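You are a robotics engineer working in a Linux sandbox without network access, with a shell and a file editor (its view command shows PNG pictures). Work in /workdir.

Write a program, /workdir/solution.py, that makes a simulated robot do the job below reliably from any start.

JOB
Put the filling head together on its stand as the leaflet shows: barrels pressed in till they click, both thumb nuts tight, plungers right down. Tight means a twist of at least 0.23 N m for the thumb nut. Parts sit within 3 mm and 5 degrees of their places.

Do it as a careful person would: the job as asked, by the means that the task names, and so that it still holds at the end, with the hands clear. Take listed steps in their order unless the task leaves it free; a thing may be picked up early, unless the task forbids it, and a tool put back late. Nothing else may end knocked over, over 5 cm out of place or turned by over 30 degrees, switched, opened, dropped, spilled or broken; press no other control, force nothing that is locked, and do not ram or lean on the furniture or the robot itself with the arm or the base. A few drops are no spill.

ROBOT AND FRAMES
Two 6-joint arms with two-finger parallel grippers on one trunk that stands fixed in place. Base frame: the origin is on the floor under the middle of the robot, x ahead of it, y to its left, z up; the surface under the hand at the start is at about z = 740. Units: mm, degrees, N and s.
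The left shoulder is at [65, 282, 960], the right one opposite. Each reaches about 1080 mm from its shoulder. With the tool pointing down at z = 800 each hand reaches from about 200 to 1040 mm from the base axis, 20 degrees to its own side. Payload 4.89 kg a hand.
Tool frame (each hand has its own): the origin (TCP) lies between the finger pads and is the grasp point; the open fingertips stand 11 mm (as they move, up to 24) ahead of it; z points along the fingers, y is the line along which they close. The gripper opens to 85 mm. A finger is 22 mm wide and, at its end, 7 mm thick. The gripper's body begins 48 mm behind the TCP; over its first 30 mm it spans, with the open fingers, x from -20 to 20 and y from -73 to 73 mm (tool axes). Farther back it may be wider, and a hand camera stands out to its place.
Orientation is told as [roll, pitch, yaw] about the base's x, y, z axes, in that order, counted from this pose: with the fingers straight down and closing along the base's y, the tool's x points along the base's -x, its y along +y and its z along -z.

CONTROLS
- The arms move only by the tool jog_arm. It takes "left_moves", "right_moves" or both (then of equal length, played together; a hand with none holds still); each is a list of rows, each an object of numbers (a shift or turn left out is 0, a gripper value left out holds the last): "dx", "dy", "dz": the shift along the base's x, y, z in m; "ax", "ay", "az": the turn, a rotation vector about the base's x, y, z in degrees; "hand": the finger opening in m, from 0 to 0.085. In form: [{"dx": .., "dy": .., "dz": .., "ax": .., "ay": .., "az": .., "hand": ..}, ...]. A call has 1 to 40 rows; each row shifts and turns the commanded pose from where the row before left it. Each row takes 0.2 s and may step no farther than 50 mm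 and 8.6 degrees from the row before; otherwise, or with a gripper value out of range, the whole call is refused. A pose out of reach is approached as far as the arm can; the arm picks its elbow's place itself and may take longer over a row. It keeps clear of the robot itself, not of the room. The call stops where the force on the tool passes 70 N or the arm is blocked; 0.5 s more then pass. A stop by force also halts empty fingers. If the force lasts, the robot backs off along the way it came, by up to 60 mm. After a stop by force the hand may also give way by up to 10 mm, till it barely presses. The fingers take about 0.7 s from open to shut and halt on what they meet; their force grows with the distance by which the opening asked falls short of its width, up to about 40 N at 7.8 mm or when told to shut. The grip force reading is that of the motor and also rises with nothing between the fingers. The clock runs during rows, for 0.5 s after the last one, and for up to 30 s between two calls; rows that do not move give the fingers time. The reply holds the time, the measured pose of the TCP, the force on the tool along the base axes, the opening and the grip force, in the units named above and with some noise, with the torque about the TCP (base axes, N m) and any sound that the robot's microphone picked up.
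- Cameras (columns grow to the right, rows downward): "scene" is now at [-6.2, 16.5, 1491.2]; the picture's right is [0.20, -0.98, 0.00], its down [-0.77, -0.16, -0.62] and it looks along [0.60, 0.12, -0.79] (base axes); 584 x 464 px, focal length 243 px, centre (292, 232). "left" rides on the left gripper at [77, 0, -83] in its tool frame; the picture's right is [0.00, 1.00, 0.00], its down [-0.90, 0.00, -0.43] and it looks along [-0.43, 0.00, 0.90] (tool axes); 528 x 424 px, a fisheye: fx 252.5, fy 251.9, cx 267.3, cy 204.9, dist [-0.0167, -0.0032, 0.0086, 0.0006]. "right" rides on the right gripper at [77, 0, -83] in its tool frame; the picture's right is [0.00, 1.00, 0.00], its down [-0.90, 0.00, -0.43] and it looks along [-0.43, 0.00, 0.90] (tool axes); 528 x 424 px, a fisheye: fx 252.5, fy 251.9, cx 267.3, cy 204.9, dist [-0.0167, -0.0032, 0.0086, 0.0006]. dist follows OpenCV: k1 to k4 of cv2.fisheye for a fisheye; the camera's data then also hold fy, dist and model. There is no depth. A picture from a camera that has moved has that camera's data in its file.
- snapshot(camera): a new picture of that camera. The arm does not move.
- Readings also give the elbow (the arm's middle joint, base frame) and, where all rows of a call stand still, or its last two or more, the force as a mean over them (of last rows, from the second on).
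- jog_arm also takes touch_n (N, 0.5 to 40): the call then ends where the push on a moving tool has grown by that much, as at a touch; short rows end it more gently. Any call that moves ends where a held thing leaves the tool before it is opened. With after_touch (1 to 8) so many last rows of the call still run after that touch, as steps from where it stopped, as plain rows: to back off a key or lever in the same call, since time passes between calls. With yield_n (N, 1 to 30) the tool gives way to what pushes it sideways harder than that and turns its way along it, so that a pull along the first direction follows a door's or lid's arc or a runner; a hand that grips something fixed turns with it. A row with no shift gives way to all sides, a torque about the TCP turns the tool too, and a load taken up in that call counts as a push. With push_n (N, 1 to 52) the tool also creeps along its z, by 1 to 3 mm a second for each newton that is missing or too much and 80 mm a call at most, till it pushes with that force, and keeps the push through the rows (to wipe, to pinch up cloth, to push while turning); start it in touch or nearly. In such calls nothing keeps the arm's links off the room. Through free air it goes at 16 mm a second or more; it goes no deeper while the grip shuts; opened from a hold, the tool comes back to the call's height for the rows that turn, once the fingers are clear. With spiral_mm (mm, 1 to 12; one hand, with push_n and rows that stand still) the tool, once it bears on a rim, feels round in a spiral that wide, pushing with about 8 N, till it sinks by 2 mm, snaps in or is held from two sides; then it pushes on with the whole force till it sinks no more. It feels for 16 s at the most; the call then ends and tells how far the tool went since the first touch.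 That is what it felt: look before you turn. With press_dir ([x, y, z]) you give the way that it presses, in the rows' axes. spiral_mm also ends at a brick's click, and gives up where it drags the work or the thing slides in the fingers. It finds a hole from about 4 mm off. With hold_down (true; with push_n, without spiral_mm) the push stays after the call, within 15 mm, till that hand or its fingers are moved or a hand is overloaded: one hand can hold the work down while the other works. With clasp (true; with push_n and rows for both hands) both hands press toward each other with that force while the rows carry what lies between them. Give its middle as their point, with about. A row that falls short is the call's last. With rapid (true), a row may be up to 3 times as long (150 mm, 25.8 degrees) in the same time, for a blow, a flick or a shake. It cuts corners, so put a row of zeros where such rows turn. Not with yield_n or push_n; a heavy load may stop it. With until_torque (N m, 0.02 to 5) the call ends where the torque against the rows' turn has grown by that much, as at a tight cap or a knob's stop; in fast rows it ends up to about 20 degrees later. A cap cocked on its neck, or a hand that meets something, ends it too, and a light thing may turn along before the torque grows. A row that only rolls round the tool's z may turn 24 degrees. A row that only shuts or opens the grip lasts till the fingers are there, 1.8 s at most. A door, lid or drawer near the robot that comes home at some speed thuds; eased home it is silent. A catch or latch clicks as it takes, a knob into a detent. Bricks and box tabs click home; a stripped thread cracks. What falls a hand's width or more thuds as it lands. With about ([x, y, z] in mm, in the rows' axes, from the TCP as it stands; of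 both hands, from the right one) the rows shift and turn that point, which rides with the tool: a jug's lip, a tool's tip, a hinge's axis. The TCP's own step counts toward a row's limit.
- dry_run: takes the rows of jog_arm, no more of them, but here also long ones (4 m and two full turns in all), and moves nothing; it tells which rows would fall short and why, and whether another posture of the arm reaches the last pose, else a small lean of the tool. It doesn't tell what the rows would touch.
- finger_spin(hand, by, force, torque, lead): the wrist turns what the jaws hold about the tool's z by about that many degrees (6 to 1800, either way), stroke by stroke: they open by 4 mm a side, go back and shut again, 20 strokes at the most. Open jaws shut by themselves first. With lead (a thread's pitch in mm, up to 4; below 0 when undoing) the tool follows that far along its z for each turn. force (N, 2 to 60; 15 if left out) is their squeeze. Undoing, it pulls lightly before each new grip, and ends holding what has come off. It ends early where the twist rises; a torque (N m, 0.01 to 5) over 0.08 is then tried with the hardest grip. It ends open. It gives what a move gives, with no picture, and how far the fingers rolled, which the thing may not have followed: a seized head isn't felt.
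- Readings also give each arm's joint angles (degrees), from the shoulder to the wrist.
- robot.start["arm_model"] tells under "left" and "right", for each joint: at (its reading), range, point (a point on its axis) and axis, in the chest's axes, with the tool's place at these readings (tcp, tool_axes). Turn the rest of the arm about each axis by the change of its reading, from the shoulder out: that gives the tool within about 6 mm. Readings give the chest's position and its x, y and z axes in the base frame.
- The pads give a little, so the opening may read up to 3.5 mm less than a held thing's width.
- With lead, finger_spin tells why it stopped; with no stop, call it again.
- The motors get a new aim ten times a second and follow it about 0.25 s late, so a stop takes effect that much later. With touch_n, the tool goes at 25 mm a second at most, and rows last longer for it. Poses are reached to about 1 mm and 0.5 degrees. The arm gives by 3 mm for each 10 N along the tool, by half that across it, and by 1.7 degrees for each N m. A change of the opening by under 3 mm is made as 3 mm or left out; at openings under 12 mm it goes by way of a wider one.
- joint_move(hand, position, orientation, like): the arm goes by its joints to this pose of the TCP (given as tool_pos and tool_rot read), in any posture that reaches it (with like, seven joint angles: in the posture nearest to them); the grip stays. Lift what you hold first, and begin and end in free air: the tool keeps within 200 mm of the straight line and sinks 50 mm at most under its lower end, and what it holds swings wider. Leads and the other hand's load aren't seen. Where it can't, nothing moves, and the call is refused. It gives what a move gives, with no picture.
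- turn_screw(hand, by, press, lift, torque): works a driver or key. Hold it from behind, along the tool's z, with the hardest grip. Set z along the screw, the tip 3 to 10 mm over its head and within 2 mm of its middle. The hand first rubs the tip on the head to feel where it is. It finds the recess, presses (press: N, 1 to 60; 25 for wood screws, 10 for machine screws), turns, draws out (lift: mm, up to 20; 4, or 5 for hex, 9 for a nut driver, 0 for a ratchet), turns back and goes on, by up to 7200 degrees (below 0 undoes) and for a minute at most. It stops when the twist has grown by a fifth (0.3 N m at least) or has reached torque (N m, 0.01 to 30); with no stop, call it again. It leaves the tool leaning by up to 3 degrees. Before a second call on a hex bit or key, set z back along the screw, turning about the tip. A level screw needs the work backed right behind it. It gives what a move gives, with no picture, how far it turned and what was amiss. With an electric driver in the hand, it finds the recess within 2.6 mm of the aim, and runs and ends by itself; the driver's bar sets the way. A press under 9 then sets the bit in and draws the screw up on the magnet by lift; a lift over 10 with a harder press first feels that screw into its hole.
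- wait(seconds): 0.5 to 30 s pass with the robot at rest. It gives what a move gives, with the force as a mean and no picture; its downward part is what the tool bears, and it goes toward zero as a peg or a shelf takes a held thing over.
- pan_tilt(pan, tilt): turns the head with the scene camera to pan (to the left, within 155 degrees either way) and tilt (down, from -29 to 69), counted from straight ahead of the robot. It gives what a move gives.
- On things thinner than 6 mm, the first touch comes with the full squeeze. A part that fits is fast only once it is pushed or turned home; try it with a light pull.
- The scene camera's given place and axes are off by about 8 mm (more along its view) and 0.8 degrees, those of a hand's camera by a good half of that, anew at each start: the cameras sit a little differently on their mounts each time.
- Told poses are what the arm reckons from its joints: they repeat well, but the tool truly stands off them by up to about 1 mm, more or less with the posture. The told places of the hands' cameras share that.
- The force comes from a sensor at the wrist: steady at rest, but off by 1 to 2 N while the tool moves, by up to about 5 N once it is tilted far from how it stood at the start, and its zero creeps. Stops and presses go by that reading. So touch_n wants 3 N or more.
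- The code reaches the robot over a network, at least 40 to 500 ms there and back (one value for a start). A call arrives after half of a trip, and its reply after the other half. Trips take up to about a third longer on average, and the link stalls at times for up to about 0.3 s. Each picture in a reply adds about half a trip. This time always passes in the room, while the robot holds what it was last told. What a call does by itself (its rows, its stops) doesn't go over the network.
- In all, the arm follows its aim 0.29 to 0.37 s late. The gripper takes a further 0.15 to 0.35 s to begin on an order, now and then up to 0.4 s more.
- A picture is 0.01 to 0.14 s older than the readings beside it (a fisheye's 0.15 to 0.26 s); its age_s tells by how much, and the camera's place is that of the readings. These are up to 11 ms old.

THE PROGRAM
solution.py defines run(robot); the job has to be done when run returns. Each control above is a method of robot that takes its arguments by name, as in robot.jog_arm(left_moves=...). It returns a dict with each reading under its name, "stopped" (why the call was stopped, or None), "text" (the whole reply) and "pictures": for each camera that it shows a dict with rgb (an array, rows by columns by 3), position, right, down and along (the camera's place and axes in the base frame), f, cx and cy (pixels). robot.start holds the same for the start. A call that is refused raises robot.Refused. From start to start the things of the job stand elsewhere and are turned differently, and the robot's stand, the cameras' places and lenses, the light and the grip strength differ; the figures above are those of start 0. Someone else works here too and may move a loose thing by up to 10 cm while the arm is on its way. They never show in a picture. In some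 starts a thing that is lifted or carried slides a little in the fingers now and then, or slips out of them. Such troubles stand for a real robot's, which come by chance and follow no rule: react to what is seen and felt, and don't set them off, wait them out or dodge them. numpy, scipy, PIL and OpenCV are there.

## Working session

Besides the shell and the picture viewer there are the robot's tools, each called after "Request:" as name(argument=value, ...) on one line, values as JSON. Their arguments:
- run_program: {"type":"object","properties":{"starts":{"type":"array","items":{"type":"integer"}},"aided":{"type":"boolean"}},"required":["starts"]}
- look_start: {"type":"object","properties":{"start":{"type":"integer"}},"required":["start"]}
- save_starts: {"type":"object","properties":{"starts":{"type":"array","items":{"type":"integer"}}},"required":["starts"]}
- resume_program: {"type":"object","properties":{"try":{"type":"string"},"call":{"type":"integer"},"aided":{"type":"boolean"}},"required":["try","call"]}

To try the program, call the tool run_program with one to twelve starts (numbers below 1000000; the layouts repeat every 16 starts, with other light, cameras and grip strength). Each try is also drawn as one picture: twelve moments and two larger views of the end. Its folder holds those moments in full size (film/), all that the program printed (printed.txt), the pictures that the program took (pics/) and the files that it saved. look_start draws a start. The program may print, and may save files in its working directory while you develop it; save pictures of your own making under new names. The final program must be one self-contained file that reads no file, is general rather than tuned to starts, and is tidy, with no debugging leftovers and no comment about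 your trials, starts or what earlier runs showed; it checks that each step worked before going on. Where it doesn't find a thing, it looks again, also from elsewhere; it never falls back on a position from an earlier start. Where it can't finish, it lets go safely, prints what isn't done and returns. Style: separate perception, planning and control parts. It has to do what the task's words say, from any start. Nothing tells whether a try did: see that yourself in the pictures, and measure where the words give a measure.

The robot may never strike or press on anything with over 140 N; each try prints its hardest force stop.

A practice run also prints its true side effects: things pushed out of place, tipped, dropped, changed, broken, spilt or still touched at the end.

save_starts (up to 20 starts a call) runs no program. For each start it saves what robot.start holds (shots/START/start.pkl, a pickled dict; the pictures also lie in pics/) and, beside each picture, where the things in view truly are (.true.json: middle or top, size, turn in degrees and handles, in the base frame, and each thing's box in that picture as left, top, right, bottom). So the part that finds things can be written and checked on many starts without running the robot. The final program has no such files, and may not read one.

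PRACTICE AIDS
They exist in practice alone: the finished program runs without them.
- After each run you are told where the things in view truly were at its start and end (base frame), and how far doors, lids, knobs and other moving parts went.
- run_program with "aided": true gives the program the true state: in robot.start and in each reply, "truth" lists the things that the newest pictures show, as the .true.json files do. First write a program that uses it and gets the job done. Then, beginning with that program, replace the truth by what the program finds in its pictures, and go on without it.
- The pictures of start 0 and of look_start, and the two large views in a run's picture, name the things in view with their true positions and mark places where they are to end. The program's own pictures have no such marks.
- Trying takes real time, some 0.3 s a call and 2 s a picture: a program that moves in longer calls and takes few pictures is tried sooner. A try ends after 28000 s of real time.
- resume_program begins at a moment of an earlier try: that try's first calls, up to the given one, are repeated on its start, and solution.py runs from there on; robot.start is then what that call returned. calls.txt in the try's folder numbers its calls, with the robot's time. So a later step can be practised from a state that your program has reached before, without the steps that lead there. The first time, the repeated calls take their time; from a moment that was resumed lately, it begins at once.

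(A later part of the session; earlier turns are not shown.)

```bash
cd /workdir && cat src/o_job.py
```

```text
# ======================================================================================================
# The job
# ======================================================================================================

# Poses (x, y, z, yaw, lean) from which the left hand looks; the right mirrors them.
# The lookouts are told from the table's level under the robot, the others in the station's frame.
LOOKOUTS = [(480, 120, 440, 0, -10), (520, 330, 450, -20, -5)]
SURVEY = [(-150, 230, 300, 0, -15), (90, 260, 320, -60, -10), (50, 70, 310, 10, -8), (-30, 10, 215, -80, -10),
          (-30, -40, 215, 80, -10), (-150, 40, 170, 0, 25), (-50, 215, 180, 0, -10)]
OUTSKIRTS = [(-260, 60, 260, 0, -20), (-230, 400, 280, 30, -15), (60, 430, 300, 0, -10), (200, 330, 330, -70, 0)]

HOVER, CHAMFERS, CENTRING_FORCE = 16.0, 17.0, 12.0
TAPS = np.array([[2, 0, 0], [1, 2, 0], [-1, 2, 0], [-2, 0, 0], [-1, -2, 0], [1, -2, 0]])
CLICK_FORCES, SEATING_FORCES = (22.0, 35.0), {PLATE: 8.0, PLUNGER: 14.0}
NUT_PITCH, NUT_THREAD, NUT_TORQUE = 1.25, 5.0, 0.4


def centred(kind, held, grip):
    """A part's pose in the tool, once the closing jaws have centred and squared it."""
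    planned = grip.tool.inverse()
    sense = np.sign(held.axis @ planned.axis)
    pitch = angle_about(planned.axis, sense * held.axis, Y) if abs(planned.axis[1]) < 0.5 else 0
    axes = turn(pitch * Y) @ planned.R
    anchor = np.clip(grip.tool.to_world(15 * Z)[2], -kind.reach, kind.reach) * Z
    seen = held.to_world(sense * anchor)
    return Pose([seen[0], planned.to_world(anchor)[1], seen[2]] - axes @ anchor, axes)


class Job:
    def __init__(self, robot):
        readings = dict(robot.start)
        self.hands = left, right = [Hand(robot, side, readings) for side in ("left", "right")]
        self.first_views = [left.view(right, robot.start["pictures"]["left"]),
                            right.view(left, robot.start["pictures"]["right"])]
        self.scene = self.planner = None

    # Getting about

    def way(self, hand, goal, parked=False):
        space = self.planner.space(hand, [hand.part], clearance=6, parked=parked)
        return space.route(hand.pose, goal, hand.opening, hand.load)

    def park(self, hand):
        """Takes the hand out of the other's way; False if it is hemmed in."""
        legs = None if hand.parked else self.way(hand, hand.park)
        if legs:
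            hand.follow(legs)
        return hand.parked

    def travel(self, hand, goal, opening=None, onward=()):
        """Takes the hand by a clear way to the goal and gives it this opening.

        The other arm makes way if it has to, also for the poses that are to follow.
        """
        legs, other = self.way(hand, goal, parked=True), self.planner.other(hand)
        if not legs and opening is not None:
            hand.let_go(opening)
            legs = self.way(hand, goal, parked=True)
        if legs and self.planner.crowded(hand, [pose for leg in legs for pose in leg[::-2]] + list(onward)):
            if not self.park(other):
                legs = self.way(hand, goal)
        if not legs:
            raise Mishap(f"the {hand.side} arm has no clear way")
        hand.follow(legs, opening)

    def withdraw(self, hand):
        """Backs the hand out of a tight place, by touch."""
        for _ in range(3):
            space = self.planner.space(hand, [hand.part], clearance=-10)
            if space.gap(hand.pose, hand.opening, hand.load, slack=0) > 6 and hand.pose.p[2] > self.scene.table + 55:
                break
            home = unit(hand.park.p - hand.pose.p)
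            ways = [Z] if hand.part else [Z, -hand.pose.axis, unit(Z - hand.pose.axis), home]
            ways = [way for way in ways if hand.arm.posture(hand.pose.shifted(40 * way), slack=0.5)] or [home]
            way = max(ways, key=lambda way: sum(max(-9, space.gap(hand.pose.shifted(step * way), hand.opening, slack=0))
                                                for step in (8, 16, 28, 40)))
            hand.shift(40 * way, touch=15)

    # Looking

    def look(self, hand):
        return hand.view(self.planner.other(hand))

    def tour(self, frame, stops):
        """Views from those of the given poses that are free, taken by each hand in turn."""
        views = []
        for hand in sorted(self.hands, key=lambda hand: hand.parked):
            self.park(self.planner.other(hand))
            for x, y, z, yaw, lean in stops:
                legs = self.way(hand, frame * Pose([x, hand.sign * y, z], hand_axes(hand.sign * yaw, lean)))
                if legs:
                    hand.follow(legs)
                    views.append(self.look(hand))
        return views

    def look_round(self, hands, marks, views, count, without=(), shunned=()):
        """The given views and so many more of the marks, each from a new side, by the hand that does it best."""
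        views = list(views)
        for _ in range(count):
            plans = [(self.planner.viewpoint(hand, marks, [view.pose.p for view in views], without, shunned), hand)
                     for hand in hands]
            (_, legs), hand = min(filter(lambda plan: plan[0], plans), key=lambda plan: plan[0][0], default=((0, []), None))
            if legs:
                hand.follow(legs)
            views += [self.look(hand)] if hand else []
        return views

    def look_at_stand(self, hand, part, pose, count, shunned=()):
        """Views of a part at the stand: this hand's own from where it is, and so many of the other's."""
        marks = pose.to_world(part.kind.skin[::len(part.kind.skin) // 40])
        views = self.look_round([self.planner.other(hand)], marks, [self.look(hand)], count, [part], shunned)
        return [align_to_stand(view, self.scene, [part]) for view in views]

    def survey(self):
        """Finds the station, calibrates the cameras on it and enters all that stands on the table."""
        views = self.first_views
        for _ in range(3):
            station, score = find_station_roughly(views)
            self.scene = Scene(station)
            self.planner = Planner(self.scene, self.hands)
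            if score > 0.5:
                self.scene.surroundings = [block(260, 0, 180, 700, 0, LEAFLET_HEIGHT).moved(station)]
                views = self.tour(station, SURVEY)
                station, quality = calibrate(views, station)
                if quality > 0.5:
                    break
            views = views + self.tour(Pose(TABLE_HEIGHT * Z), LOOKOUTS)
        else:
            raise Mishap("the stand wasn't found")
        self.scene = self.planner.scene = Scene(station)
        find_surroundings(self.scene, views + self.first_views)
        self.take_stock(views + self.first_views)

    def missing(self, kind):
        return len(kind.seats) - sum(part.kind is kind for part in self.scene.parts)

    def enter(self, kind, views, around=None):
        """Enters those parts of the kind that the scene lacks and the views show."""
        if views and self.missing(kind):
            self.scene.parts += find_parts(kind, self.scene, views, self.missing(kind), around)

    def take_stock(self, views):
        """Enters all loose things anew."""
        self.scene.parts = [part for part in self.scene.parts if part.seat is not None]
        for kind in (PLATE, PLUNGER, NOZZLE, BARREL, NUT):
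            self.enter(kind, views)
        find_clutter(self.scene, views)

    def find_again(self, part):
        """Looks for a part round where it was last, and then all over the table."""
        self.scene.parts.remove(part)
        kind, place = part.kind, part.pose.to_world(part.kind.blob)
        marks = np.r_[place[:2], self.scene.table + 12] + grid((-40, 0, 40), (-40, 0, 40), [0])
        if self.seat_of(part) is not None:
            marks = np.vstack([marks, part.pose.to_world(kind.painted[0].skin(15))])
        views = self.look_round(self.hands, marks, [], 3)
        missing = self.missing(kind)
        self.enter(kind, views, place)
        if self.missing(kind) == missing:
            self.enter(kind, views + self.tour(self.scene.station, SURVEY))

    # Picking up and laying down

    def grasp(self, pick):
        """Looks at the part once more and grips it; False if it isn't where the pick was planned."""
        hand, part, kind = pick.hand, pick.part, pick.part.kind
        self.planner.failed.append(pick.tool)
        self.travel(hand, pick.tool.shifted(pick.approach), pick.opening, [pick.tool, pick.tool.shifted(45 * Z)])
        fit = fit_again(part, self.look(hand), self.scene)
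        if not fit.sound:
            print(f"The {kind.name} isn't where it was; looking for it.")
            self.find_again(part)
            return False
        tool = fit.pose * part.pose.inverse() * pick.tool
        if kind.round and abs(part.pose.axis[2]) > 0.9:
            tool = pick.tool.shifted(fit.pose.to_world(kind.blob) - part.pose.to_world(kind.blob))
        part.pose = fit.pose
        if self.planner.space(hand, [part], clearance=0).gap(tool, pick.opening, None, 1, slack=0) < -0.3:
            return False
        if hand.feel((tool.shifted(0.8 * pick.approach), 4), (tool.shifted(8 * unit(pick.approach)), 5), (tool, 1.6)) < 2:
            hand.shut()
            if abs(hand.opening - pick.grip.width + 0.3) < 1.3 or hand.opening > 5 and not pick.grip.fits:
                hand.hold(part, centred(kind, hand.pose.inverse() * part.pose, pick.grip))
                return True
            hand.let_go(pick.opening)
        print(f"The fingers didn't get a good hold of the {kind.name}; looking again.")
        hand.feel((tool.shifted(pick.approach), 5), touch=15)
        self.find_again(part)
        return False

    def lift(self, pick):
        hand = pick.hand
        if hand.feel(*[(hand.pose.shifted(shift), 5) for shift in np.cumsum(pick.lift, axis=0)], touch=10) > 5:
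            raise Mishap(f"the {pick.part.kind.name} is caught")

    def release(self, hand, retreat):
        hand.let_go(hand.opening + RELEASE)
        hand.shift(retreat, touch=10)

    def lay_down(self, hand, seat=None):
        """Lays the held part on the open table."""
        placement = self.planner.laying_out(hand, seat)
        if not placement:
            raise Mishap(f"there is no room to lay the {hand.part.kind.name} down")
        tool = placement.tool
        self.travel(hand, tool.shifted(35 * Z), onward=[tool, tool.shifted(placement.retreat)])
        hand.feel((tool.shifted(12 * Z), 4), (tool.shifted(-4 * Z), 1.2), touch=4)
        self.release(hand, placement.retreat)

    def lay_out(self, hand, seat=None):
        part = hand.part
        self.lay_down(hand, seat)
        self.find_again(part)

    # Fitting

    def line_up(self, hand, seat):
        """Brings the held part upright just over its seat, as both cameras show it to sit in the fingers.

        Returns the placement, or None where the part can't be fitted from this grip.
        """
        part, kind, looked = hand.part, hand.part.kind, False
        for _ in range(4):
            space = self.planner.space(hand, [part], parked=True)
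            best = best_placement(space, kind, hand.held, seat, hand.pose if looked else None)
            if not best:
                break
            tool, short, retreat = best[1]
            hover, onward = tool.shifted((kind.entry + HOVER - short) * Z), [tool, tool.shifted(retreat)]
            askew = norm(rotvec(hover.R @ hand.pose.R.T))
            if looked and norm(hover.p - hand.pose.p) < 10 and askew < 3:
                if askew > 0.6:
                    hand.feel((hover, 3))
                return best[1]
            self.travel(hand, hover, onward=onward)
            shunned = [solid.grown(30) for pose in [hover] + onward for solid in arm_hull(hand.arm, pose)]
            fit = fit_held(part, hand.pose, self.look_at_stand(hand, part, part.pose, 1, shunned), self.scene)
            if not fit.sound:
                break
            hand.held, part.pose, looked = hand.pose.inverse() * fit.pose, fit.pose, True
        return None

    def lower(self, hand, seat, short, aside=0 * Z):
        """Lowers the held part by touch, first its tip and then its middle on the seat's axis (or so far aside).

        Close to the seat it pushes more firmly, for the chamfers to centre it. True if it gets to so far short of it.
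        """
        part, kind, start = hand.part, hand.part.kind, hand.pose
        middle, clicks = part.pose.p, hand.clicks
        tip = middle - kind.reach * np.sign(part.pose.axis[2]) * part.pose.axis

        def over(point, height):
            return start.shifted(np.r_[(seat.p + aside - point)[:2], seat.p[2] + max(height, short) - middle[2]])

        def there():
            return part.pose.p[2] - seat.p[2] < short + 2.5 or hand.clicks > clicks

        if not there():
            top = min(kind.entry + 6, middle[2] - seat.p[2] + 5)
            hand.feel((over(tip, top), 4), (over(tip, top - 12), 1.5), (over(middle, short), 2.2))
        if not there() and part.pose.p[2] - seat.p[2] < CHAMFERS:
            hand.shift((seat.p[2] + short - 1 - part.pose.p[2]) * Z, 1.2, CENTRING_FORCE)
        return there()

    def insert(self, hand, seat):
        """Gets the held part into its seat as far as it goes without force; returns the placement, or None."""
        kind = hand.part.kind
        for taps in ([], TAPS):
            placement = self.line_up(hand, seat)
            if not placement:
                break
            short = NUT_THREAD if kind is NUT else placement.short
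            if self.lower(hand, seat, short) or any(self.lower(hand, seat, short, aside) for aside in taps):
                return placement
            print(f"The {kind.name} met a rim; lifting it again.")
            hand.shift((seat.p[2] + kind.entry + HOVER - hand.part.pose.p[2]) * Z, 4, touch=15)
        return None

    def make_fast(self, hand, clicks):
        """Does what the lowered part still needs; returns in words how it is fast now, or None."""
        kind = hand.part.kind
        if kind is NUT:
            tight = any(hand.screw(1800, NUT_PITCH, NUT_TORQUE) for _ in range(4))
            return f"tightened to {NUT_TORQUE} N m" if tight else None
        if kind is BARREL:
            for force in CLICK_FORCES:
                firm = hand.clicks > clicks or hand.press(force)
            return "pressed in till it clicked" if hand.clicks > clicks else f"pressed with {force:.0f} N" if firm else None
        if kind is NOZZLE:
            return "set into the shelf"
        return "pressed down to its stop" if hand.press(SEATING_FORCES[kind]) else None

    def seat_of(self, part):
        """The open seat in which a part already stands, if not yet home; or None."""
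        for index in self.scene.open_seats(part.kind):
            x, y, z = self.scene.seat(part.kind, index).to_local(part.pose.p)
            if np.hypot(x, y) < 3 and -4 < z < part.kind.entry - 2 and abs(part.pose.axis[2]) > 0.98:
                return index
        return None

    def fit(self, pick, index):
        """Fits the part that has just been gripped to that seat, and makes sure that it sits there."""
        hand, part, clicks = pick.hand, pick.part, pick.hand.clicks
        seat = self.scene.seat(part.kind, index)
        if self.seat_of(part) == index and self.lower(hand, seat, NUT_THREAD if part.kind is NUT else 2):
            retreat = pick.approach
        else:
            self.lift(pick)
            placement = self.insert(hand, seat)
            if not placement:
                return self.lay_out(hand, seat)
            retreat = placement.retreat
        fast = self.make_fast(hand, clicks)
        self.release(hand, retreat)
        return self.check(hand, part, index, fast)

    def check(self, hand, part, index, fast):
        """Looks whether the part sits in its seat, and enters it there if it does and is fast."""
        kind, seat = part.kind, self.scene.seat(part.kind, index)
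        for count in (1, 3):
            views = self.look_at_stand(hand, part, seat, count)
            fit = fit_upright(Evidence(kind, views, self.scene, [part]), seat, kind.entry)
            if fit.sound and norm(fit.pose.p - seat.p) < 2 and fast:
                print(f"{kind.name.capitalize()} {index + 1} is {fast}.")
                part.pose, part.seat = seat, index
                return
        print(f"The {kind.name} isn't home yet.")
        if fit.sound:
            part.pose = fit.pose
        else:
            self.find_again(part)

    # The course of the job

    def advance(self, kind):
        """One move toward filling the next seat of this kind."""
        parts = self.scene.loose(kind)
        begun = [part for part in parts if self.seat_of(part) is not None][:1]
        index = self.seat_of(begun[0]) if begun else self.scene.open_seats(kind)[0]
        seat = self.scene.seat(kind, index)
        plan = self.planner.next_pick(begun or parts, seat)
        if not plan:
            print(f"No {kind.name} can be gripped as it lies; looking again.")
            self.find_again(parts[0])
        elif self.grasp(plan[0]):
            pick, direct = plan
            if direct:
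                self.fit(pick, index)
            else:
                self.lift(pick)
                self.lay_out(pick.hand, seat if pick.part.kind is kind else None)

    def recover(self, mishap):
        """Frees the hands after a mishap, and finds what they lost."""
        for hand in sorted(self.hands, key=lambda hand: hand.part is None):
            part = hand.part
            if part and isinstance(mishap, Dropped):
                hand.let_go(hand.width + RELEASE)
            self.withdraw(hand)
            if hand.part:
                self.lay_down(hand)
            if part:
                self.find_again(part)

    def fill(self, kind):
        """Fills the next seat of this kind, taking stock of the table whenever it gets nowhere; False if it fails."""
        wanted, mishap, stocktakings = len(self.scene.open_seats(kind)), None, 0
        self.planner.failed = []
        for attempt in range(1, 15):
            try:
                if mishap:
                    self.recover(mishap)
                mishap = None
                while not self.scene.loose(kind) or attempt > 5 * (stocktakings + 1):
                    if stocktakings == 2:
                        print(f"No {kind.name} is to be found.")
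                        return False
                    stocktakings += 1
                    self.take_stock(self.tour(self.scene.station, SURVEY + OUTSKIRTS))
                self.advance(kind)
            except Mishap as new:
                print(f"Mishap: {new}.")
                mishap = new
            if len(self.scene.open_seats(kind)) < wanted:
                return True
        return False

    def assemble(self):
        self.survey()
        for kind in KINDS:
            while self.scene.open_seats(kind):
                if not self.fill(kind):
                    return

    def set_down_here(self, hand):
        hand.shift((self.scene.table - hand.pose.p[2]) * Z, 3, touch=4)
        self.release(hand, 45 * Z)

    def finish(self):
        """Lets go, clears the hands and prints what isn't done."""
        for hand in sorted(self.hands, key=lambda hand: hand.part is None) if self.planner else []:
            for step in (self.withdraw, self.lay_down, self.set_down_here, self.park):
                try:
                    if hand.part or step in (self.withdraw, self.park):
                        step(hand)
                except Mishap as mishap:
                    print(f"Mishap: {mishap}.")
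                    hand.part = None if isinstance(mishap, Dropped) else hand.part
        fitted = [(part.kind, part.seat) for part in self.scene.parts] if self.scene else []
        undone = [f"{kind.name} {index + 1}" for kind in KINDS for index in range(len(kind.seats))
                  if (kind, index) not in fitted]
        print("Not done: " + ", ".join(undone) + "." if undone else "The filling head is put together.")


def run(robot):
    job = Job(robot)
    try:
        job.assemble()
    except Mishap as mishap:
        print(f"Mishap: {mishap}.")
    finally:
        job.finish()
```

```bash
cd /workdir && cat dev/mock.py && cat dev/drop.py && cat dev/rec.py
```

```text
"""kinematic mock: python3 dev/mock.py MODE layouts...   MODE: plain | trouble[seed] ; env V=1 verbose"""
from lib import *
import traceback,io,contextlib
VERB=os.environ.get('V')
class Refused(Exception): pass
def quant(p): return Pose(np.round(p.p),turn(np.round(rotvec(p.R@TOOL_DOWN.T)*2)/2)@TOOL_DOWN)
class Mock:
    Refused=Refused
    def __init__(s,i,seed):
        s.start=pickle.load(open(f'/workdir/shots/{i}/start.pkl','rb')); s.sc=scene_of(i); s.rng=np.random.default_rng(seed or 0); s.trouble=seed is not None
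        s.cmd={h:tool_of(s.start,h) for h in('left','right')}; s.w={h:85. for h in s.cmd}; s.held={h:None for h in s.cmd}
        s.arm={h:ArmModel(s.start['arm_model'][h],s.start['chest position']) for h in s.cmd}
        s.t=0; s.n=0; s.snaps=0; s.bad=[]; s.ev=[]; s.cpu=time.process_time(); s.spun={}
    def tool(s,h): return quant(s.cmd[h])
    def reply(s,stopped=None,text=''):
        r=dict(stopped=stopped,text=text,clock=s.t)
        for h in s.cmd:
            t=s.tool(h); r[h+'_tool_pos']=t.p; r[h+'_tool_rot']=Rotation.from_matrix(t.R@TOOL_DOWN.T).as_euler('xyz',degrees=True); r[h+'_width']=s.w[h]
        return r
    def tick(s,dt):
        s.n+=1; s.t+=dt+min(30,time.process_time()-s.cpu)
    def snapshot(s,camera):
        s.tick(.5); s.snaps+=1; s.cpu=time.process_time(); return dict(pictures={camera:{'x':1}})
    def seatz(s,part):
        for k,q in enumerate(part.kind.seats):
            l=s.sc.seat(part.kind,k).to_local(part.pose.p)
            if np.hypot(*l[:2])<2.2 and abs(part.pose.axis[2])>.995 and l[2]<part.kind.entry+3 and l[2]>-8: return k,l[2]
    def rest(s,part,near_):
        k=part.kind
        for _ in range(300):
            tilt=s.rng.choice(k.tilts if k.round else [0,0,32,-25,90]); R=turn(s.rng.uniform(0,360)*Z)@turn(tilt*Y)
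            p=near_+s.rng.normal(0,50,3); p[2]=s.sc.table+k.height(R); pose=Pose(p,R)
            if intrusion(k,pose,s.sc.obstacles([part]),0)<-.3 and s.sc.station.to_local(p)[0]>s.sc.bounds[0,0]+20 and s.sc.station.to_local(p)[0]<110: part.pose=pose; return
    def jog_arm(s,left_moves=None,right_moves=None,touch_n=None):
        h='left' if left_moves else 'right'; rows=left_moves or right_moves; o='right' if left_moves else 'left'
        assert 1<=len(rows)<=40; s.tick(.9); stopped=None; text=''
        for r in rows:
            d=np.array([r.get(k,0) for k in('dx','dy','dz')])*1000; a=np.array([r.get(k,0) for k in('ax','ay','az')])
            assert norm(d)<=50 and norm(a)<=8.6 and 0<=r.get('hand',0)<=.085,r
        hold=s.held[h]
        if s.trouble and not hold and not touch_n and len(rows)>8 and s.rng.random()<.04:
            loose=[p for p in s.sc.parts if p.seat is None and p.pose.p[2]<s.sc.table+20 and p.kind.round and not any(x and x[0] is p for x in s.held.values())]
            if loose: p=min(loose,key=lambda p:KINDS.index(p.kind)+s.rng.random()); s.rest(p,p.pose.p); s.ev.append('move '+p.kind.name[:4])
        others=placed(finger_solids(round(s.w[o]))+PALM_SOLIDS+MOUNTED_SOLIDS,s.tool(o))+limb_solids(s.arm[o],s.tool(o))
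        for r in rows:
            d=np.array([r.get(k,0) for k in('dx','dy','dz')])*1000; a=np.array([r.get(k,0) for k in('ax','ay','az')]); s.t+=.2; hold=s.held[h]
            if 'hand' in r:
                s.t+=1; w=r['hand']*1000; t=s.tool(h)
                if w<s.w[h]:
                    s.w[h]=w
                    for p in s.sc.parts:
                        q=t.to_local(p.pose.to_world(np.vstack([x.skin(1.5) for x in p.kind.solids]))); tip=fingertip(p.kind.width)
                        q=q[(np.abs(q[:,0])<11)&(q[:,2]<tip+1)&(q[:,2]>tip-37)&(np.abs(q[:,1])<44)]
                        if len(q) and q[:,1].min()<0<q[:,1].max() and np.ptp(q[:,1])>w:
                            s.w[h]=np.ptp(q[:,1]); p.pose=p.pose.shifted(-t.R[:,1]*(q[:,1].max()+q[:,1].min())/2); s.held[h]=(p,t.inverse()*p.pose); p.seat=None
                else:
                    s.w[h]=w
                    if hold: s.held[h]=None; s.settle(hold[0])
                continue
            if not norm(d) and not norm(a): continue
            old=s.cmd[h]; s.cmd[h]=Pose(old.p+d,turn(a)@old.R); t=s.tool(h)
            if s.arm[h].posture(t,0) is None: s.bad.append(f'#{s.n} unreachable')
            sp=Space(s.arm[h],s.sc.solids([hold and hold[0]])+others,s.sc.table-3)
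            g=sp.body_gap(hand_cloud(round(s.w[h])),t,3); hit=g<-2.2 or (t.to_world(hand_cloud(round(s.w[h])).points)[...,2].min()<s.sc.table-1)
            if not touch_n and sp.gap(t,s.w[h],None,3,slack=0)<-3: hit=True
            if hold:
                p=hold[0]; was=p.pose; p.pose=t*hold[1]; z=s.seatz(p)
                if z:
                    if z[1]<(4.5 if p.kind is NUT else -.5): hit=True; text='heard: snap' if p.kind is BARREL else ''
                elif d[2]<0 or not touch_n: hit|=intrusion(p.kind,p.pose,near(sp.solids,p.pose.p,130),s.sc.table)>(.5 if touch_n else 1.5)
                if s.trouble and not touch_n and s.rng.random()<.012:
                    if s.rng.random()<.5: s.held[h]=(p,t.inverse()*p.pose.shifted(-3*(Z-t.R[:,1]*t.R[2,1]))); s.ev.append('slide '+p.kind.name[:4])
                    else: s.held[h]=None; s.w[h]=0; s.rest(p,p.pose.p); s.ev.append(f'drop {p.kind.name[:4]}{angle(p.pose.axis,Z):.0f}'); stopped='the held thing left the tool'; break
            if hit:
                if touch_n:
                    s.cmd[h]=old; stopped='touch'
                    if hold: p.pose=was
                    else: s.bad.append(f'#{s.n} touch {g:.1f}')
                    break
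                s.bad.append(f'#{s.n} HIT {g:.1f}')
        if VERB=='2': print(f'  #{s.n} t{s.t:.0f} {h[0]} {len(rows)} {touch_n}',s.sc.station.to_local(s.tool(h).p).round(),s.w[h],stopped)
        s.cpu=time.process_time(); return s.reply(stopped,text)
    def settle(s,p):
        z=s.seatz(p)
        if z and z[1]<14: p.pose=s.sc.seat(p.kind,z[0]); p.seat=z[0]; return
        k=p.kind; a=angle(p.pose.axis,Z); drop=p.pose.p[2]-k.height(p.pose.R)-s.sc.table
        if drop>6: s.bad.append(f'#{s.n} released {drop:.0f} high')
        tilt=min(k.tilts+((180,) if k.reversible else ()),key=lambda t:abs(t-a)) if k is not NOZZLE else 89.5
        R=swing(p.pose.axis,turn(bearing(p.pose.axis)*Z)@turn(tilt*Y)@Z)@p.pose.R; p.pose=Pose([*p.pose.p[:2],s.sc.table+k.height(R)],R)
    def finger_spin(s,hand,by,lead,torque):
        s.tick(125); p=s.held[hand][0]; s.held[hand]=None; s.cmd[hand]=s.cmd[hand].shifted(-5*Z); s.w[hand]=41; s.settle(p); s.cpu=time.process_time()
        return s.reply('rose to the torque asked for')
class FakeView:
    def __init__(s,camera,pic,tool,*a): s.pose=tool*camera.mount
def install(M):
    sol.View=FakeView; sol.Evidence=lambda k,*a:k; sol.align_to_stand=lambda v,*a:v
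    sol.find_station_roughly=lambda v:(M.sc.station.shifted([4,-3,0]),1.); sol.calibrate=lambda v,r:(M.sc.station,.9)
    def surround(sc,v): sc.bounds=M.sc.bounds; sc.surroundings=M.sc.surroundings
    def clutter(sc,v): sc.clutter=M.sc.clutter
    sol.find_surroundings=surround; sol.find_clutter=clutter
    noisy=lambda pose,k=.25:pose.shifted(M.rng.normal(0,k,3)*[1,1,.3])
    sol.find_parts=lambda k,sc,v,n,around=None:[Part(k,noisy(p.pose)) for p in M.sc.parts if p.kind is k and all(norm(q.pose.p-p.pose.p)>4 for q in sc.parts if q.kind is k)][:n]
    def nearest(k,pose,far):
        p=min([p for p in M.sc.parts if p.kind is k],key=lambda p:norm(p.pose.p-pose.p)); R=p.pose.R
        if k.round: R=swing(pose.axis,p.pose.axis*(np.sign(p.pose.axis@pose.axis) if k.reversible else 1))@pose.R
        else: R=min([R@turn(a) for a in(0*X,180*X,180*Y,180*Z)],key=lambda R:norm(rotvec(R@pose.R.T)))
        ok=norm(p.pose.p-pose.p)<far and norm(rotvec(R@pose.R.T))<20
        return Fit(noisy(Pose(p.pose.p,R)),.8*ok,.6*ok)
    sol.fit_again=lambda p,v,sc:nearest(p.kind,p.pose,8); sol.fit_held=lambda p,t,v,sc:(M.two.append(len(v)),nearest(p.kind,p.pose,14))[1]; sol.fit_upright=lambda k,pose,rise:nearest(k,pose,rise)
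    M.two=[]
_np=Planner.next_pick
def np_(s,parts,seat):
    t=time.process_time(); r=_np(s,parts,seat); t=time.process_time()-t; SLOW.append(t)
    if VERB: print(r and f"=== {r[0].part.kind.name} {r[0].hand.side} direct={r[1]} at{s.scene.station.to_local(r[0].part.pose.p).round()} tilt{angle(r[0].part.pose.axis,Z):.0f} slant{angle(r[0].grip.tool.axis,-Z):.0f} w{r[0].grip.width:.0f} cost{r[0].grip.cost:.1f} open{r[0].opening:.0f} lean{angle(r[0].tool.axis,-Z):.0f} {t:.1f}s")
    LAY.append(bool(r and not r[1])); return r
Planner.next_pick=np_
mode=sys.argv[1]
for i in map(int,sys.argv[2:]):
    M=Mock(i,None if mode=='plain' else int(mode[7:] or 0)*16+i); install(M); SLOW=[]; LAY=[]; out=io.StringIO(); t=time.time()
    with contextlib.redirect_stdout(sys.stdout if VERB else out):
        try: run(M)
        except Exception: print(traceback.format_exc()[-900:])
    ok=all(p.seat is not None for p in M.sc.parts); L=[l for l in out.getvalue().splitlines() if not(' is ' in l and l[0].isupper() and l.split(' is ')[0][-1].isdigit()) and 'put together' not in l and 'slipped' not in l and "where it was" not in l]
    print(f"{i}: {'ok' if ok else 'FAIL'} t{M.t:.0f} calls{M.n} snaps{M.snaps} lay{sum(LAY)} single{M.two.count(1)}/{len(M.two)} slowest{max(SLOW,default=0):.0f} real{time.time()-t:.0f}",M.ev or '',M.bad[:6] or '',' | '.join(f'{L.count(l)}x {l}' for l in dict.fromkeys(L))[:900],flush=True)


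# ---- development: drops on purpose, to practise the recovery
LIMIT.update(clock=2700,real=5600,trouble=50); DROPS={}; DICE=[None]
_jog=Hand.jog
def jog(s,rows,**opt):
    if DICE[0] is None: DICE[0]=np.random.default_rng(int(abs(s.robot.start['left_tool_pos'][0]*977+s.robot.start['pictures']['left']['position'][0]*1e3+time.time())))
    if s.part and not opt and len(rows)>7:
        key=s.part.kind,len(CUR[0].scene.open_seats(s.part.kind)); n=DROPS.get(key,0)
        if DICE[0].random()<({NOZZLE:.45,BARREL:.45,PLATE:1,NUT:.7,PLUNGER:.6}[key[0]] if n==0 else .5 if n==1 and key[0] is PLATE else 0):
            DROPS[key]=n+1; k=int(DICE[0].integers(0,min(len(rows),34)-3)); rows=[dict(r) for r in rows[:k+4]]; rows[k]['hand']=min(.085,(s.width+7)/1000)
            log('DROP',s.part.kind.name,k); rows+=[{'hand':0.0},{}]
    return _jog(s,rows,**opt)
Hand.jog=jog
_fa=Job.find_again
def find_again(s,part):
    _fa(s,part)
    log('TRUTH',[(fmt(s.scene.station.to_local(np.array(t['centre'])),0),t['tilt']) for t in TRUTH[0] if t['name']==NAMES[part.kind.name]])
Job.find_again=find_again


# ---- development recorder (not part of the final program)
import pickle, time, traceback
LOG=open('log.txt','w'); CALLS=[]; TRUTH=[[]]; CUR=[None]; T0=time.time(); LIMIT=dict(clock=1700,real=3600,trouble=14); TROUBLE=[0]
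def log(*a): _print(*a,file=LOG,flush=True)
_print=print
class Abort(BaseException): pass
def fmt(v,n=1): return '['+' '.join(f'{x:.{n}f}' for x in v)+']'
class Rec:
    def __init__(s,r): s._r=r; s.start=r.start; s.Refused=r.Refused; s.n=0; s.clock=0
    def __getattr__(s,name):
        def f(**kw):
            if s.clock>LIMIT['clock'] or time.time()-T0>LIMIT['real'] or TROUBLE[0]>LIMIT['trouble']: raise Abort('watchdog')
            s.n+=1; t=time.time(); rep=getattr(s._r,name)(**kw); small=dict(rep); t=time.time()-t
            if rep.get('pictures'): small['pictures']={k:{**p,'rgb':cv2.imencode('.png',np.asarray(p['rgb']))[1].tobytes()} for k,p in rep['pictures'].items()}
            CALLS.append((name,kw,small))
            if name=='snapshot': TRUTH[0]=rep.get('truth') or TRUTH[0]; log(f'  #{s.n} r{t:.0f} snap',kw['camera']); return rep
            s.clock=rep['clock']; h=kw.get('hand') or ('left' if 'left_moves' in kw else 'right'); rows=kw.get(h+'_moves',[])
            opt=' '.join(f'{k}={v}' for k,v in kw.items() if not k.endswith('_moves'))
            extra=[l for l in rep['text'].split('\n') if not l.startswith(('left','right','chest','head','clock','stopped'))]
            stop=(rep['stopped'] or '').replace('the force on the tool changed by as much as was asked','TOUCH').split('; the commanded')[0]
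            log(f"  #{s.n} r{t:.0f} t{rep['clock']:.0f} {h[0]} {name[:3]} {len(rows)} {opt} {fmt(rep[h+'_tool_pos'])} F{fmt(rep[h+'_ft_force'],0)} w{rep[h+'_width']}",stop[:200],extra or '')
            return rep
        return f
NAMES={'nozzle':'filling nozzle','barrel':'dosing barrel','guide plate':'guide plate','thumb nut':'thumb nut','plunger':'dosing plunger'}
def vs_truth(kind,pose):
    T=[t for t in TRUTH[0] if t['name']==NAMES[kind.name]]; a=angle(pose.axis,Z)
    if not T: return f'tilt {a:.1f}'
    t=min(T,key=lambda t:norm(pose.p-t['centre']))
    return f"err{fmt(pose.p-t['centre'])} tilt {a:.1f}/{t['tilt']}"
def note(name,part,result):
    J=CUR[0]; sc=J.scene
    CALLS.append(('note',name,dict(parts=[(p.kind.name,p.pose.p,p.pose.R,p.seat) for p in sc.parts],which=[i for i,p in enumerate(sc.parts) if p is part],station=(sc.station.p,sc.station.R),bounds=sc.bounds,
        cams={h.side:(h.camera.mount.p,h.camera.mount.R,h.camera.arm_error) for h in J.hands},surround=[(s.pose.p,s.pose.R,s.half) for s in sc.surroundings],
        clutter=[(s.pose.p,s.pose.R,s.half) for s in sc.clutter],result=(result.pose.p,result.pose.R) if isinstance(result,Fit) else None)))
DEPTH=[0]
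def spy(name,show):
    old=globals()[name]
    def new(*a,**k):
        t=time.process_time(); DEPTH[0]+=1
        try: r=old(*a,**k)
        finally: DEPTH[0]-=1
        if not DEPTH[0]: log(name,show(r,*a),f'({time.process_time()-t:.1f}s)'); note(name,a[0],r)
        return r
    globals()[name]=new
def showfit(r,kind,before): return f"{kind.name} m{r.match:.2f} s{r.share:.2f} moved{fmt(r.pose.p-before.p)} {angle(r.pose.axis,before.axis):.1f}deg {vs_truth(kind,r.pose)}"
spy('fit_again',lambda r,p,*a:showfit(r,p.kind,p.pose))
spy('fit_held',lambda r,p,t,v,*a:f'{len(v)}v '+showfit(r,p.kind,p.pose))
spy('fit_upright',lambda r,e,pose,rise:f'{len(e.layers)}v '+showfit(r,e.kind,pose))
spy('find_parts',lambda r,k,sc,v,*a:f'{len(v)}v {k.name} '+'; '.join(fmt(sc.station.to_local(p.pose.p),0)+f'{angle(p.pose.axis,Z):.0f}' for p in r))
spy('calibrate',lambda r,*a:f'{fmt(r[0].p)} yaw {bearing(r[0].R[:,0]):.2f} q{r[1]:.2f} '+' '.join(fmt(h.camera.arm_error) for h in CUR[0].hands))
def spym(cls,name,show):
    old=getattr(cls,name)
    def new(s,*a,**k):
        t=time.process_time(); r=old(s,*a,**k); log(name,show(r,*a),f'({time.process_time()-t:.1f}s)'); return r
    setattr(cls,name,new)
spym(Planner,'next_pick',lambda r,*a:r and f"=== {r[0].part.kind.name} {r[0].hand.side} direct={r[1]} at{fmt(CUR[0].scene.station.to_local(r[0].part.pose.p),0)} slant{angle(r[0].grip.tool.axis,-Z):.0f} w{r[0].grip.width:.0f} c{r[0].grip.cost:.1f} open{r[0].opening:.0f} lean{angle(r[0].tool.axis,-Z):.0f} camz{r[0].grip.tool.R[2,0]:.1f} lift{len(r[0].lift)}")
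spym(Planner,'laying_out',lambda r,*a:r and fmt(CUR[0].scene.station.to_local(r.tool.p),0))
spym(Job,'line_up',lambda r,*a:r and f'short{r.short} az{bearing(r.tool.axis):.0f}')
spym(Job,'lower',lambda r,hand,seat,*a:f'{r} part-seat {fmt(hand.part.pose.p-seat.p)}')
def print(*a,**k):
    _print(*a,**k); text=' '.join(map(str,a)); log('!!!',text)
    TROUBLE[0]+=not (' is ' in text and text.split(' is ')[0][-1].isdigit())
_run=run; _init=Job.__init__
def __init(s,r): CUR[0]=s; _init(s,r)
Job.__init__=__init
def run(robot):
    try: _run(Rec(robot))
    except BaseException: print(traceback.format_exc()[-1200:])
    finally:
        log('real',round(time.time()-T0),'cpu',round(time.process_time()))
        pickle.dump(dict(start=robot.start,calls=CALLS),open('calls.pkl','wb'))
```

```bash
cd /workdir && cat dev/t_cases.py dev/mk_cases.py dev/replay.py dev/par.sh; cat tmp/q6.py; cat dev/t_parts.py; ls runs
```

```text
"""python3 dev/t_cases.py kindprefix|all part nparts [indices]: replays the recorded searches"""
from replay import *
C=pickle.load(open('/workdir/tmp/cases.pkl','rb')); runs={}; k,n=int(sys.argv[2]),int(sys.argv[3]); only=list(map(int,sys.argv[4:])); FITS=[]
_fr=sol.fit_resting
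def fr(*a): f=_fr(*a); FITS.append(f); return f
sol.fit_resting=fr
for i,c in list(enumerate(C))[k::n]:
    if not(sys.argv[1]=='all' or c['kind'].startswith(sys.argv[1])) or only and i not in only: continue
    if c['run'] not in runs: runs={c['run']:Run(c['run'])}
    r=runs[c['run']]; r.use(c['note']); sc=r.scene(c['note']); kind=KIND[c['kind']]; V=[r.view(x) for x in c['snaps']]
    T=[t for t in c['truth'] if all(norm(p.pose.p-t['centre'])>5 for p in sc.parts if p.kind is kind)]; want=len(kind.seats)-sum(p.kind is kind for p in sc.parts)
    around=None if len(V)>3 else np.array([v.pose.p+230*v.pose.axis for v in V]).mean(0)
    FITS.clear(); t=time.process_time(); P=find_parts(kind,sc,V,want,around); t=time.process_time()-t; out=[]
    for p in P:
        u=min(T,key=lambda u:norm(p.pose.p-u['centre'])) if T else dict(centre=[0,0,0],tilt=-1); a=angle(p.pose.axis,Z); a=min(a,180-a) if kind.reversible else a; b=u['tilt']; b=min(b,180-b) if kind.reversible else b
        f=[f for f in FITS if f.pose is p.pose]; e=norm(p.pose.p-u['centre']); out.append(f"{'BAD ' if e>3 or abs(a-b)>5 else ''}err{e:.1f} tilt{a:.0f}/{b}"+(f' m{f[0].match:.2f} s{f[0].share:.2f}' if f else ''))
    false=[f for f in FITS if all(norm(f.pose.p-u['centre'])>12 for u in c['truth'])]; f=best_fit(false)
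    print(i,c['kind'],f'{len(V)}v {t:.0f}s','MISSED' if len(P)<min(want,len(T)) else '','; '.join(out),f'| false m{f.match:.2f} s{f.share:.2f} {sc.station.to_local(f.pose.p).round()}' if f else '',flush=True)
"""collect (run, snaps, kind, truth, scene-note) for every find_again in the recorded runs -> tmp/cases.pkl"""
from replay import *
import re
cases=[]
for name in sys.argv[1:]:
    r=Run(name); L=open(f'/workdir/runs/{name}/log.txt').read().splitlines(); n=0; ni=0
    for l in L:
        m=re.match(r'  #(\d+) ',l)
        if m: n=int(m.group(1)); continue
        if l.split(' ')[0] in('fit_again','fit_held','fit_upright','find_parts','calibrate'):
            note=r.notes[ni]; ni+=1; assert note[1]==l.split(' ')[0],(l,note[1])
            m=re.match(r'find_parts (\d+)v (nozzle|barrel|guide plate|thumb nut|plunger)',l)
            if m and n>32:
                sn=r.snaps(0,n)[-int(m.group(1)):]; T=[]
                for s in sn[::-1]:
                    for t in r.truth(s,KIND[m.group(2)]):
                        if not any(norm(np.subtract(t['centre'],u['centre']))<4 for u in T): T.append(t)
                cases.append(dict(run=name,snaps=sn,kind=m.group(2),truth=T,note=note[2]))
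pickle.dump(cases,open('/workdir/tmp/cases.pkl','wb'))
for i,c in enumerate(cases):
    if c['kind']=='guide plate': print(i,c['run'],len(c['snaps']),c['snaps'][-1],[(np.round(Pose(*c['note']['station']).to_local(np.array(t['centre']))).tolist(),t['yaw'],t['tilt']) for t in c['truth']])
print(len(cases))
from lib import *
KIND={k.name:k for k in KINDS}
class Run:
    def __init__(s,name):
        d=pickle.load(open(f'/workdir/runs/{name}/calls.pkl','rb')); s.start=d['start']; st=s.start
        s.cams={h:Camera(st['pictures'][h],tool_of(st,h)) for h in('left','right')}
        s.first=[View(s.cams[h],st['pictures'][h],tool_of(st,h),85) for h in s.cams]
        s.calls={}; s.notes=[]; s.read={0:dict(st)}; n=0; cur=dict(st)
        for name,kw,rep in d['calls']:
            if name=='note': s.notes.append((n,kw,rep)); continue
            n+=1; s.calls[n]=(name,kw,rep); cur={**cur,**{k:v for k,v in rep.items() if k!='pictures'}}; s.read[n]=cur
        s._v={}; s.use(s.notes[min(2,len(s.notes)-1)][2])
    def use(s,note):
        for h,(p,R,e) in note['cams'].items(): s.cams[h].mount=Pose(p,R); s.cams[h].arm_error=e
    def snaps(s,a=0,b=10**9): return [n for n,c in s.calls.items() if c[0]=='snapshot' and a<=n<=b]
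    def view(s,n):
        if n not in s._v:
            name,kw,rep=s.calls[n]; h=kw['camera']; p=dict(rep['pictures'][h]); p['rgb']=cv2.imdecode(np.frombuffer(p['rgb'],np.uint8),1)
            o='left' if h=='right' else 'right'; t=tool_of(s.read[n],o).shifted(s.cams[o].arm_error); other=placed([x.grown(.8) for x in finger_solids(round(min(85,s.read[n][o+'_width'])))+PALM_SOLIDS+MOUNTED_SOLIDS],t)+limb_solids(ArmModel(s.start['arm_model'][o],s.start['chest position']),t)
            s._v[n]=View(s.cams[h],p,tool_of(s.read[n],h),min(85,s.read[n][h+'_width']),other); s._v[n].raw=p['rgb']; s._v[n].side=h
        return s._v[n]
    def truth(s,n,kind=None): return [t for t in s.calls[n][2].get('truth',[]) if kind is None or t['name']==NAME[kind.name]]
    def scene(s,note):
        sc=Scene(Pose(*note['station'])); sc.surroundings=[Box(Pose(p,R),h) for p,R,h in note['surround']]
        for k,p,R,seat in note['parts']: q=Part(KIND[k],Pose(p,R)); q.seat=seat; sc.parts.append(q)
        if 'bounds' in note: sc.bounds=note['bounds']
        sc.clutter=[Box(Pose(p,R),h) for p,R,h in note.get('clutter',[])]
        return sc
    def note_at(s,n): return [x for x in s.notes if x[0]>=n][0][2]
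def zoom(v,centre,half,k):
    px=v.project(np.asarray(centre,float)); M=np.float32([[k,0,half*k-px[0]*k],[0,k,half*k-px[1]*k]])
    return cv2.warpAffine(np.ascontiguousarray(v.raw[:,:,::-1]),M,(int(2*half*k),)*2,flags=cv2.INTER_CUBIC),M
def overlay(im,M,v,solids,col=(0,0,255),hiders=()):
    P=v.project(visible_edges(solids,v.pose.p,solids+list(hiders),2.5)[0]); dots(im,P@M[:,:2].T+M[:,2]-.5,1,col,0)
#!/bin/bash
# par.sh script [args]: runs it on layouts 0-7 and 8-15 in parallel
export OMP_NUM_THREADS=1; cd /workdir
python3 "$@" 0 1 2 3 4 5 6 7 > tmp/o1.txt 2>&1 & sleep 2; python3 "$@" 8 9 10 11 12 13 14 15 > tmp/o2.txt 2>&1; wait; cat tmp/o1.txt tmp/o2.txt
import sys; sys.path.insert(0,'dev')
from replay import *
C=pickle.load(open('tmp/cases.pkl','rb')); ims=[]; FITS=[]
_fr=sol.fit_resting
def fr(*a): f=_fr(*a); FITS.append(f); return f
sol.fit_resting=fr
_fp=sol.fit_plate
def fp(e,bar,t): print('bar',sc.station.to_local(bar.p).round(),bar.R[:,1]); return _fp(e,bar,t)
sol.fit_plate=fp
for i in map(int,sys.argv[1:]):
    c=C[i]; r=Run(c['run']); r.use(c['note']); sc=r.scene(c['note']); kind=KIND[c['kind']]; V=[r.view(n) for n in c['snaps']]; FITS.clear()
    find_parts(kind,sc,V,1,np.array([v.pose.p+230*v.pose.axis for v in V]).mean(0))
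    for f in FITS: print(sc.station.to_local(f.pose.p).round(),f.pose.R[:,1],round(angle(f.pose.axis,Z)),round(f.match,2),round(f.share,2))
    E=Evidence(kind,V,sc); f=best_fit(FITS)
    for v in V[:3]:
        im=cv2.addWeighted(v.raw[:,:,::-1].copy(),.5,np.dstack([(E.layers[v][...,0]+1)*127]*3).astype(np.uint8),.5,0); overlay(im,np.float32([[1,0,0],[0,1,0]]),v,placed(kind.solids+kind.holes,f.pose)); ims.append(im)
sheet(ims,3)
from lib import *
mode=sys.argv[1]
if mode=='free': sol.table_seeds=lambda *a:[]
for i in map(int,sys.argv[2:]):
    s,cams,V0,V,T,st=calibrated(i,range(7)); V=V0+V
    sc=Scene(st); find_surroundings(sc,V); line=f'{i}:'
    for k in (PLATE,PLUNGER,NOZZLE,BARREL,NUT):
        t=time.time(); n=len(k.seats); ps=find_parts(k,sc,V,n); sc.parts+=ps[:n]
        def err(pose):
            tt=min([t for t in T if t['name']==NAME[k.name]],key=lambda t:norm(pose.p-t['centre'])); e=pose.p-st.p+true_station(i).p-tt['centre']
            a=angle(pose.axis,Z); return e,(min(abs(a-tt['tilt']),abs(180-a-tt['tilt'])) if k in(BARREL,) else abs(a-tt['tilt']))
        E=[err(p.pose) for p in ps[:n]]
        line+=f" {k.name[:2]}{max([norm(e) for e,a in E],default=0):.1f}/{max([a for e,a in E],default=0):.0f}({time.time()-t:.0f}s)"+(' MISSING' if len(ps)<n else '')
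    find_clutter(sc,V)
    print(line,flush=True)
    for p in sc.parts: p.kind=p.kind.name
    if mode!='free': pickle.dump(sc,open(f'tmp/scene{i}.pkl','wb'))
002_start0
003_start0
004_start0
005_start0
006_start0
007_start0
008_start0
009_start0
009_start1
009_start2
009_start3
009_start4
009_start5
009_start6
009_start7
010_start10
010_start11
010_start12
010_start13
010_start14
010_start15
010_start8
010_start9
011_start0
011_start1
011_start2
012_start19
012_start20
012_start24
013_start1
013_start2
013_start21
```

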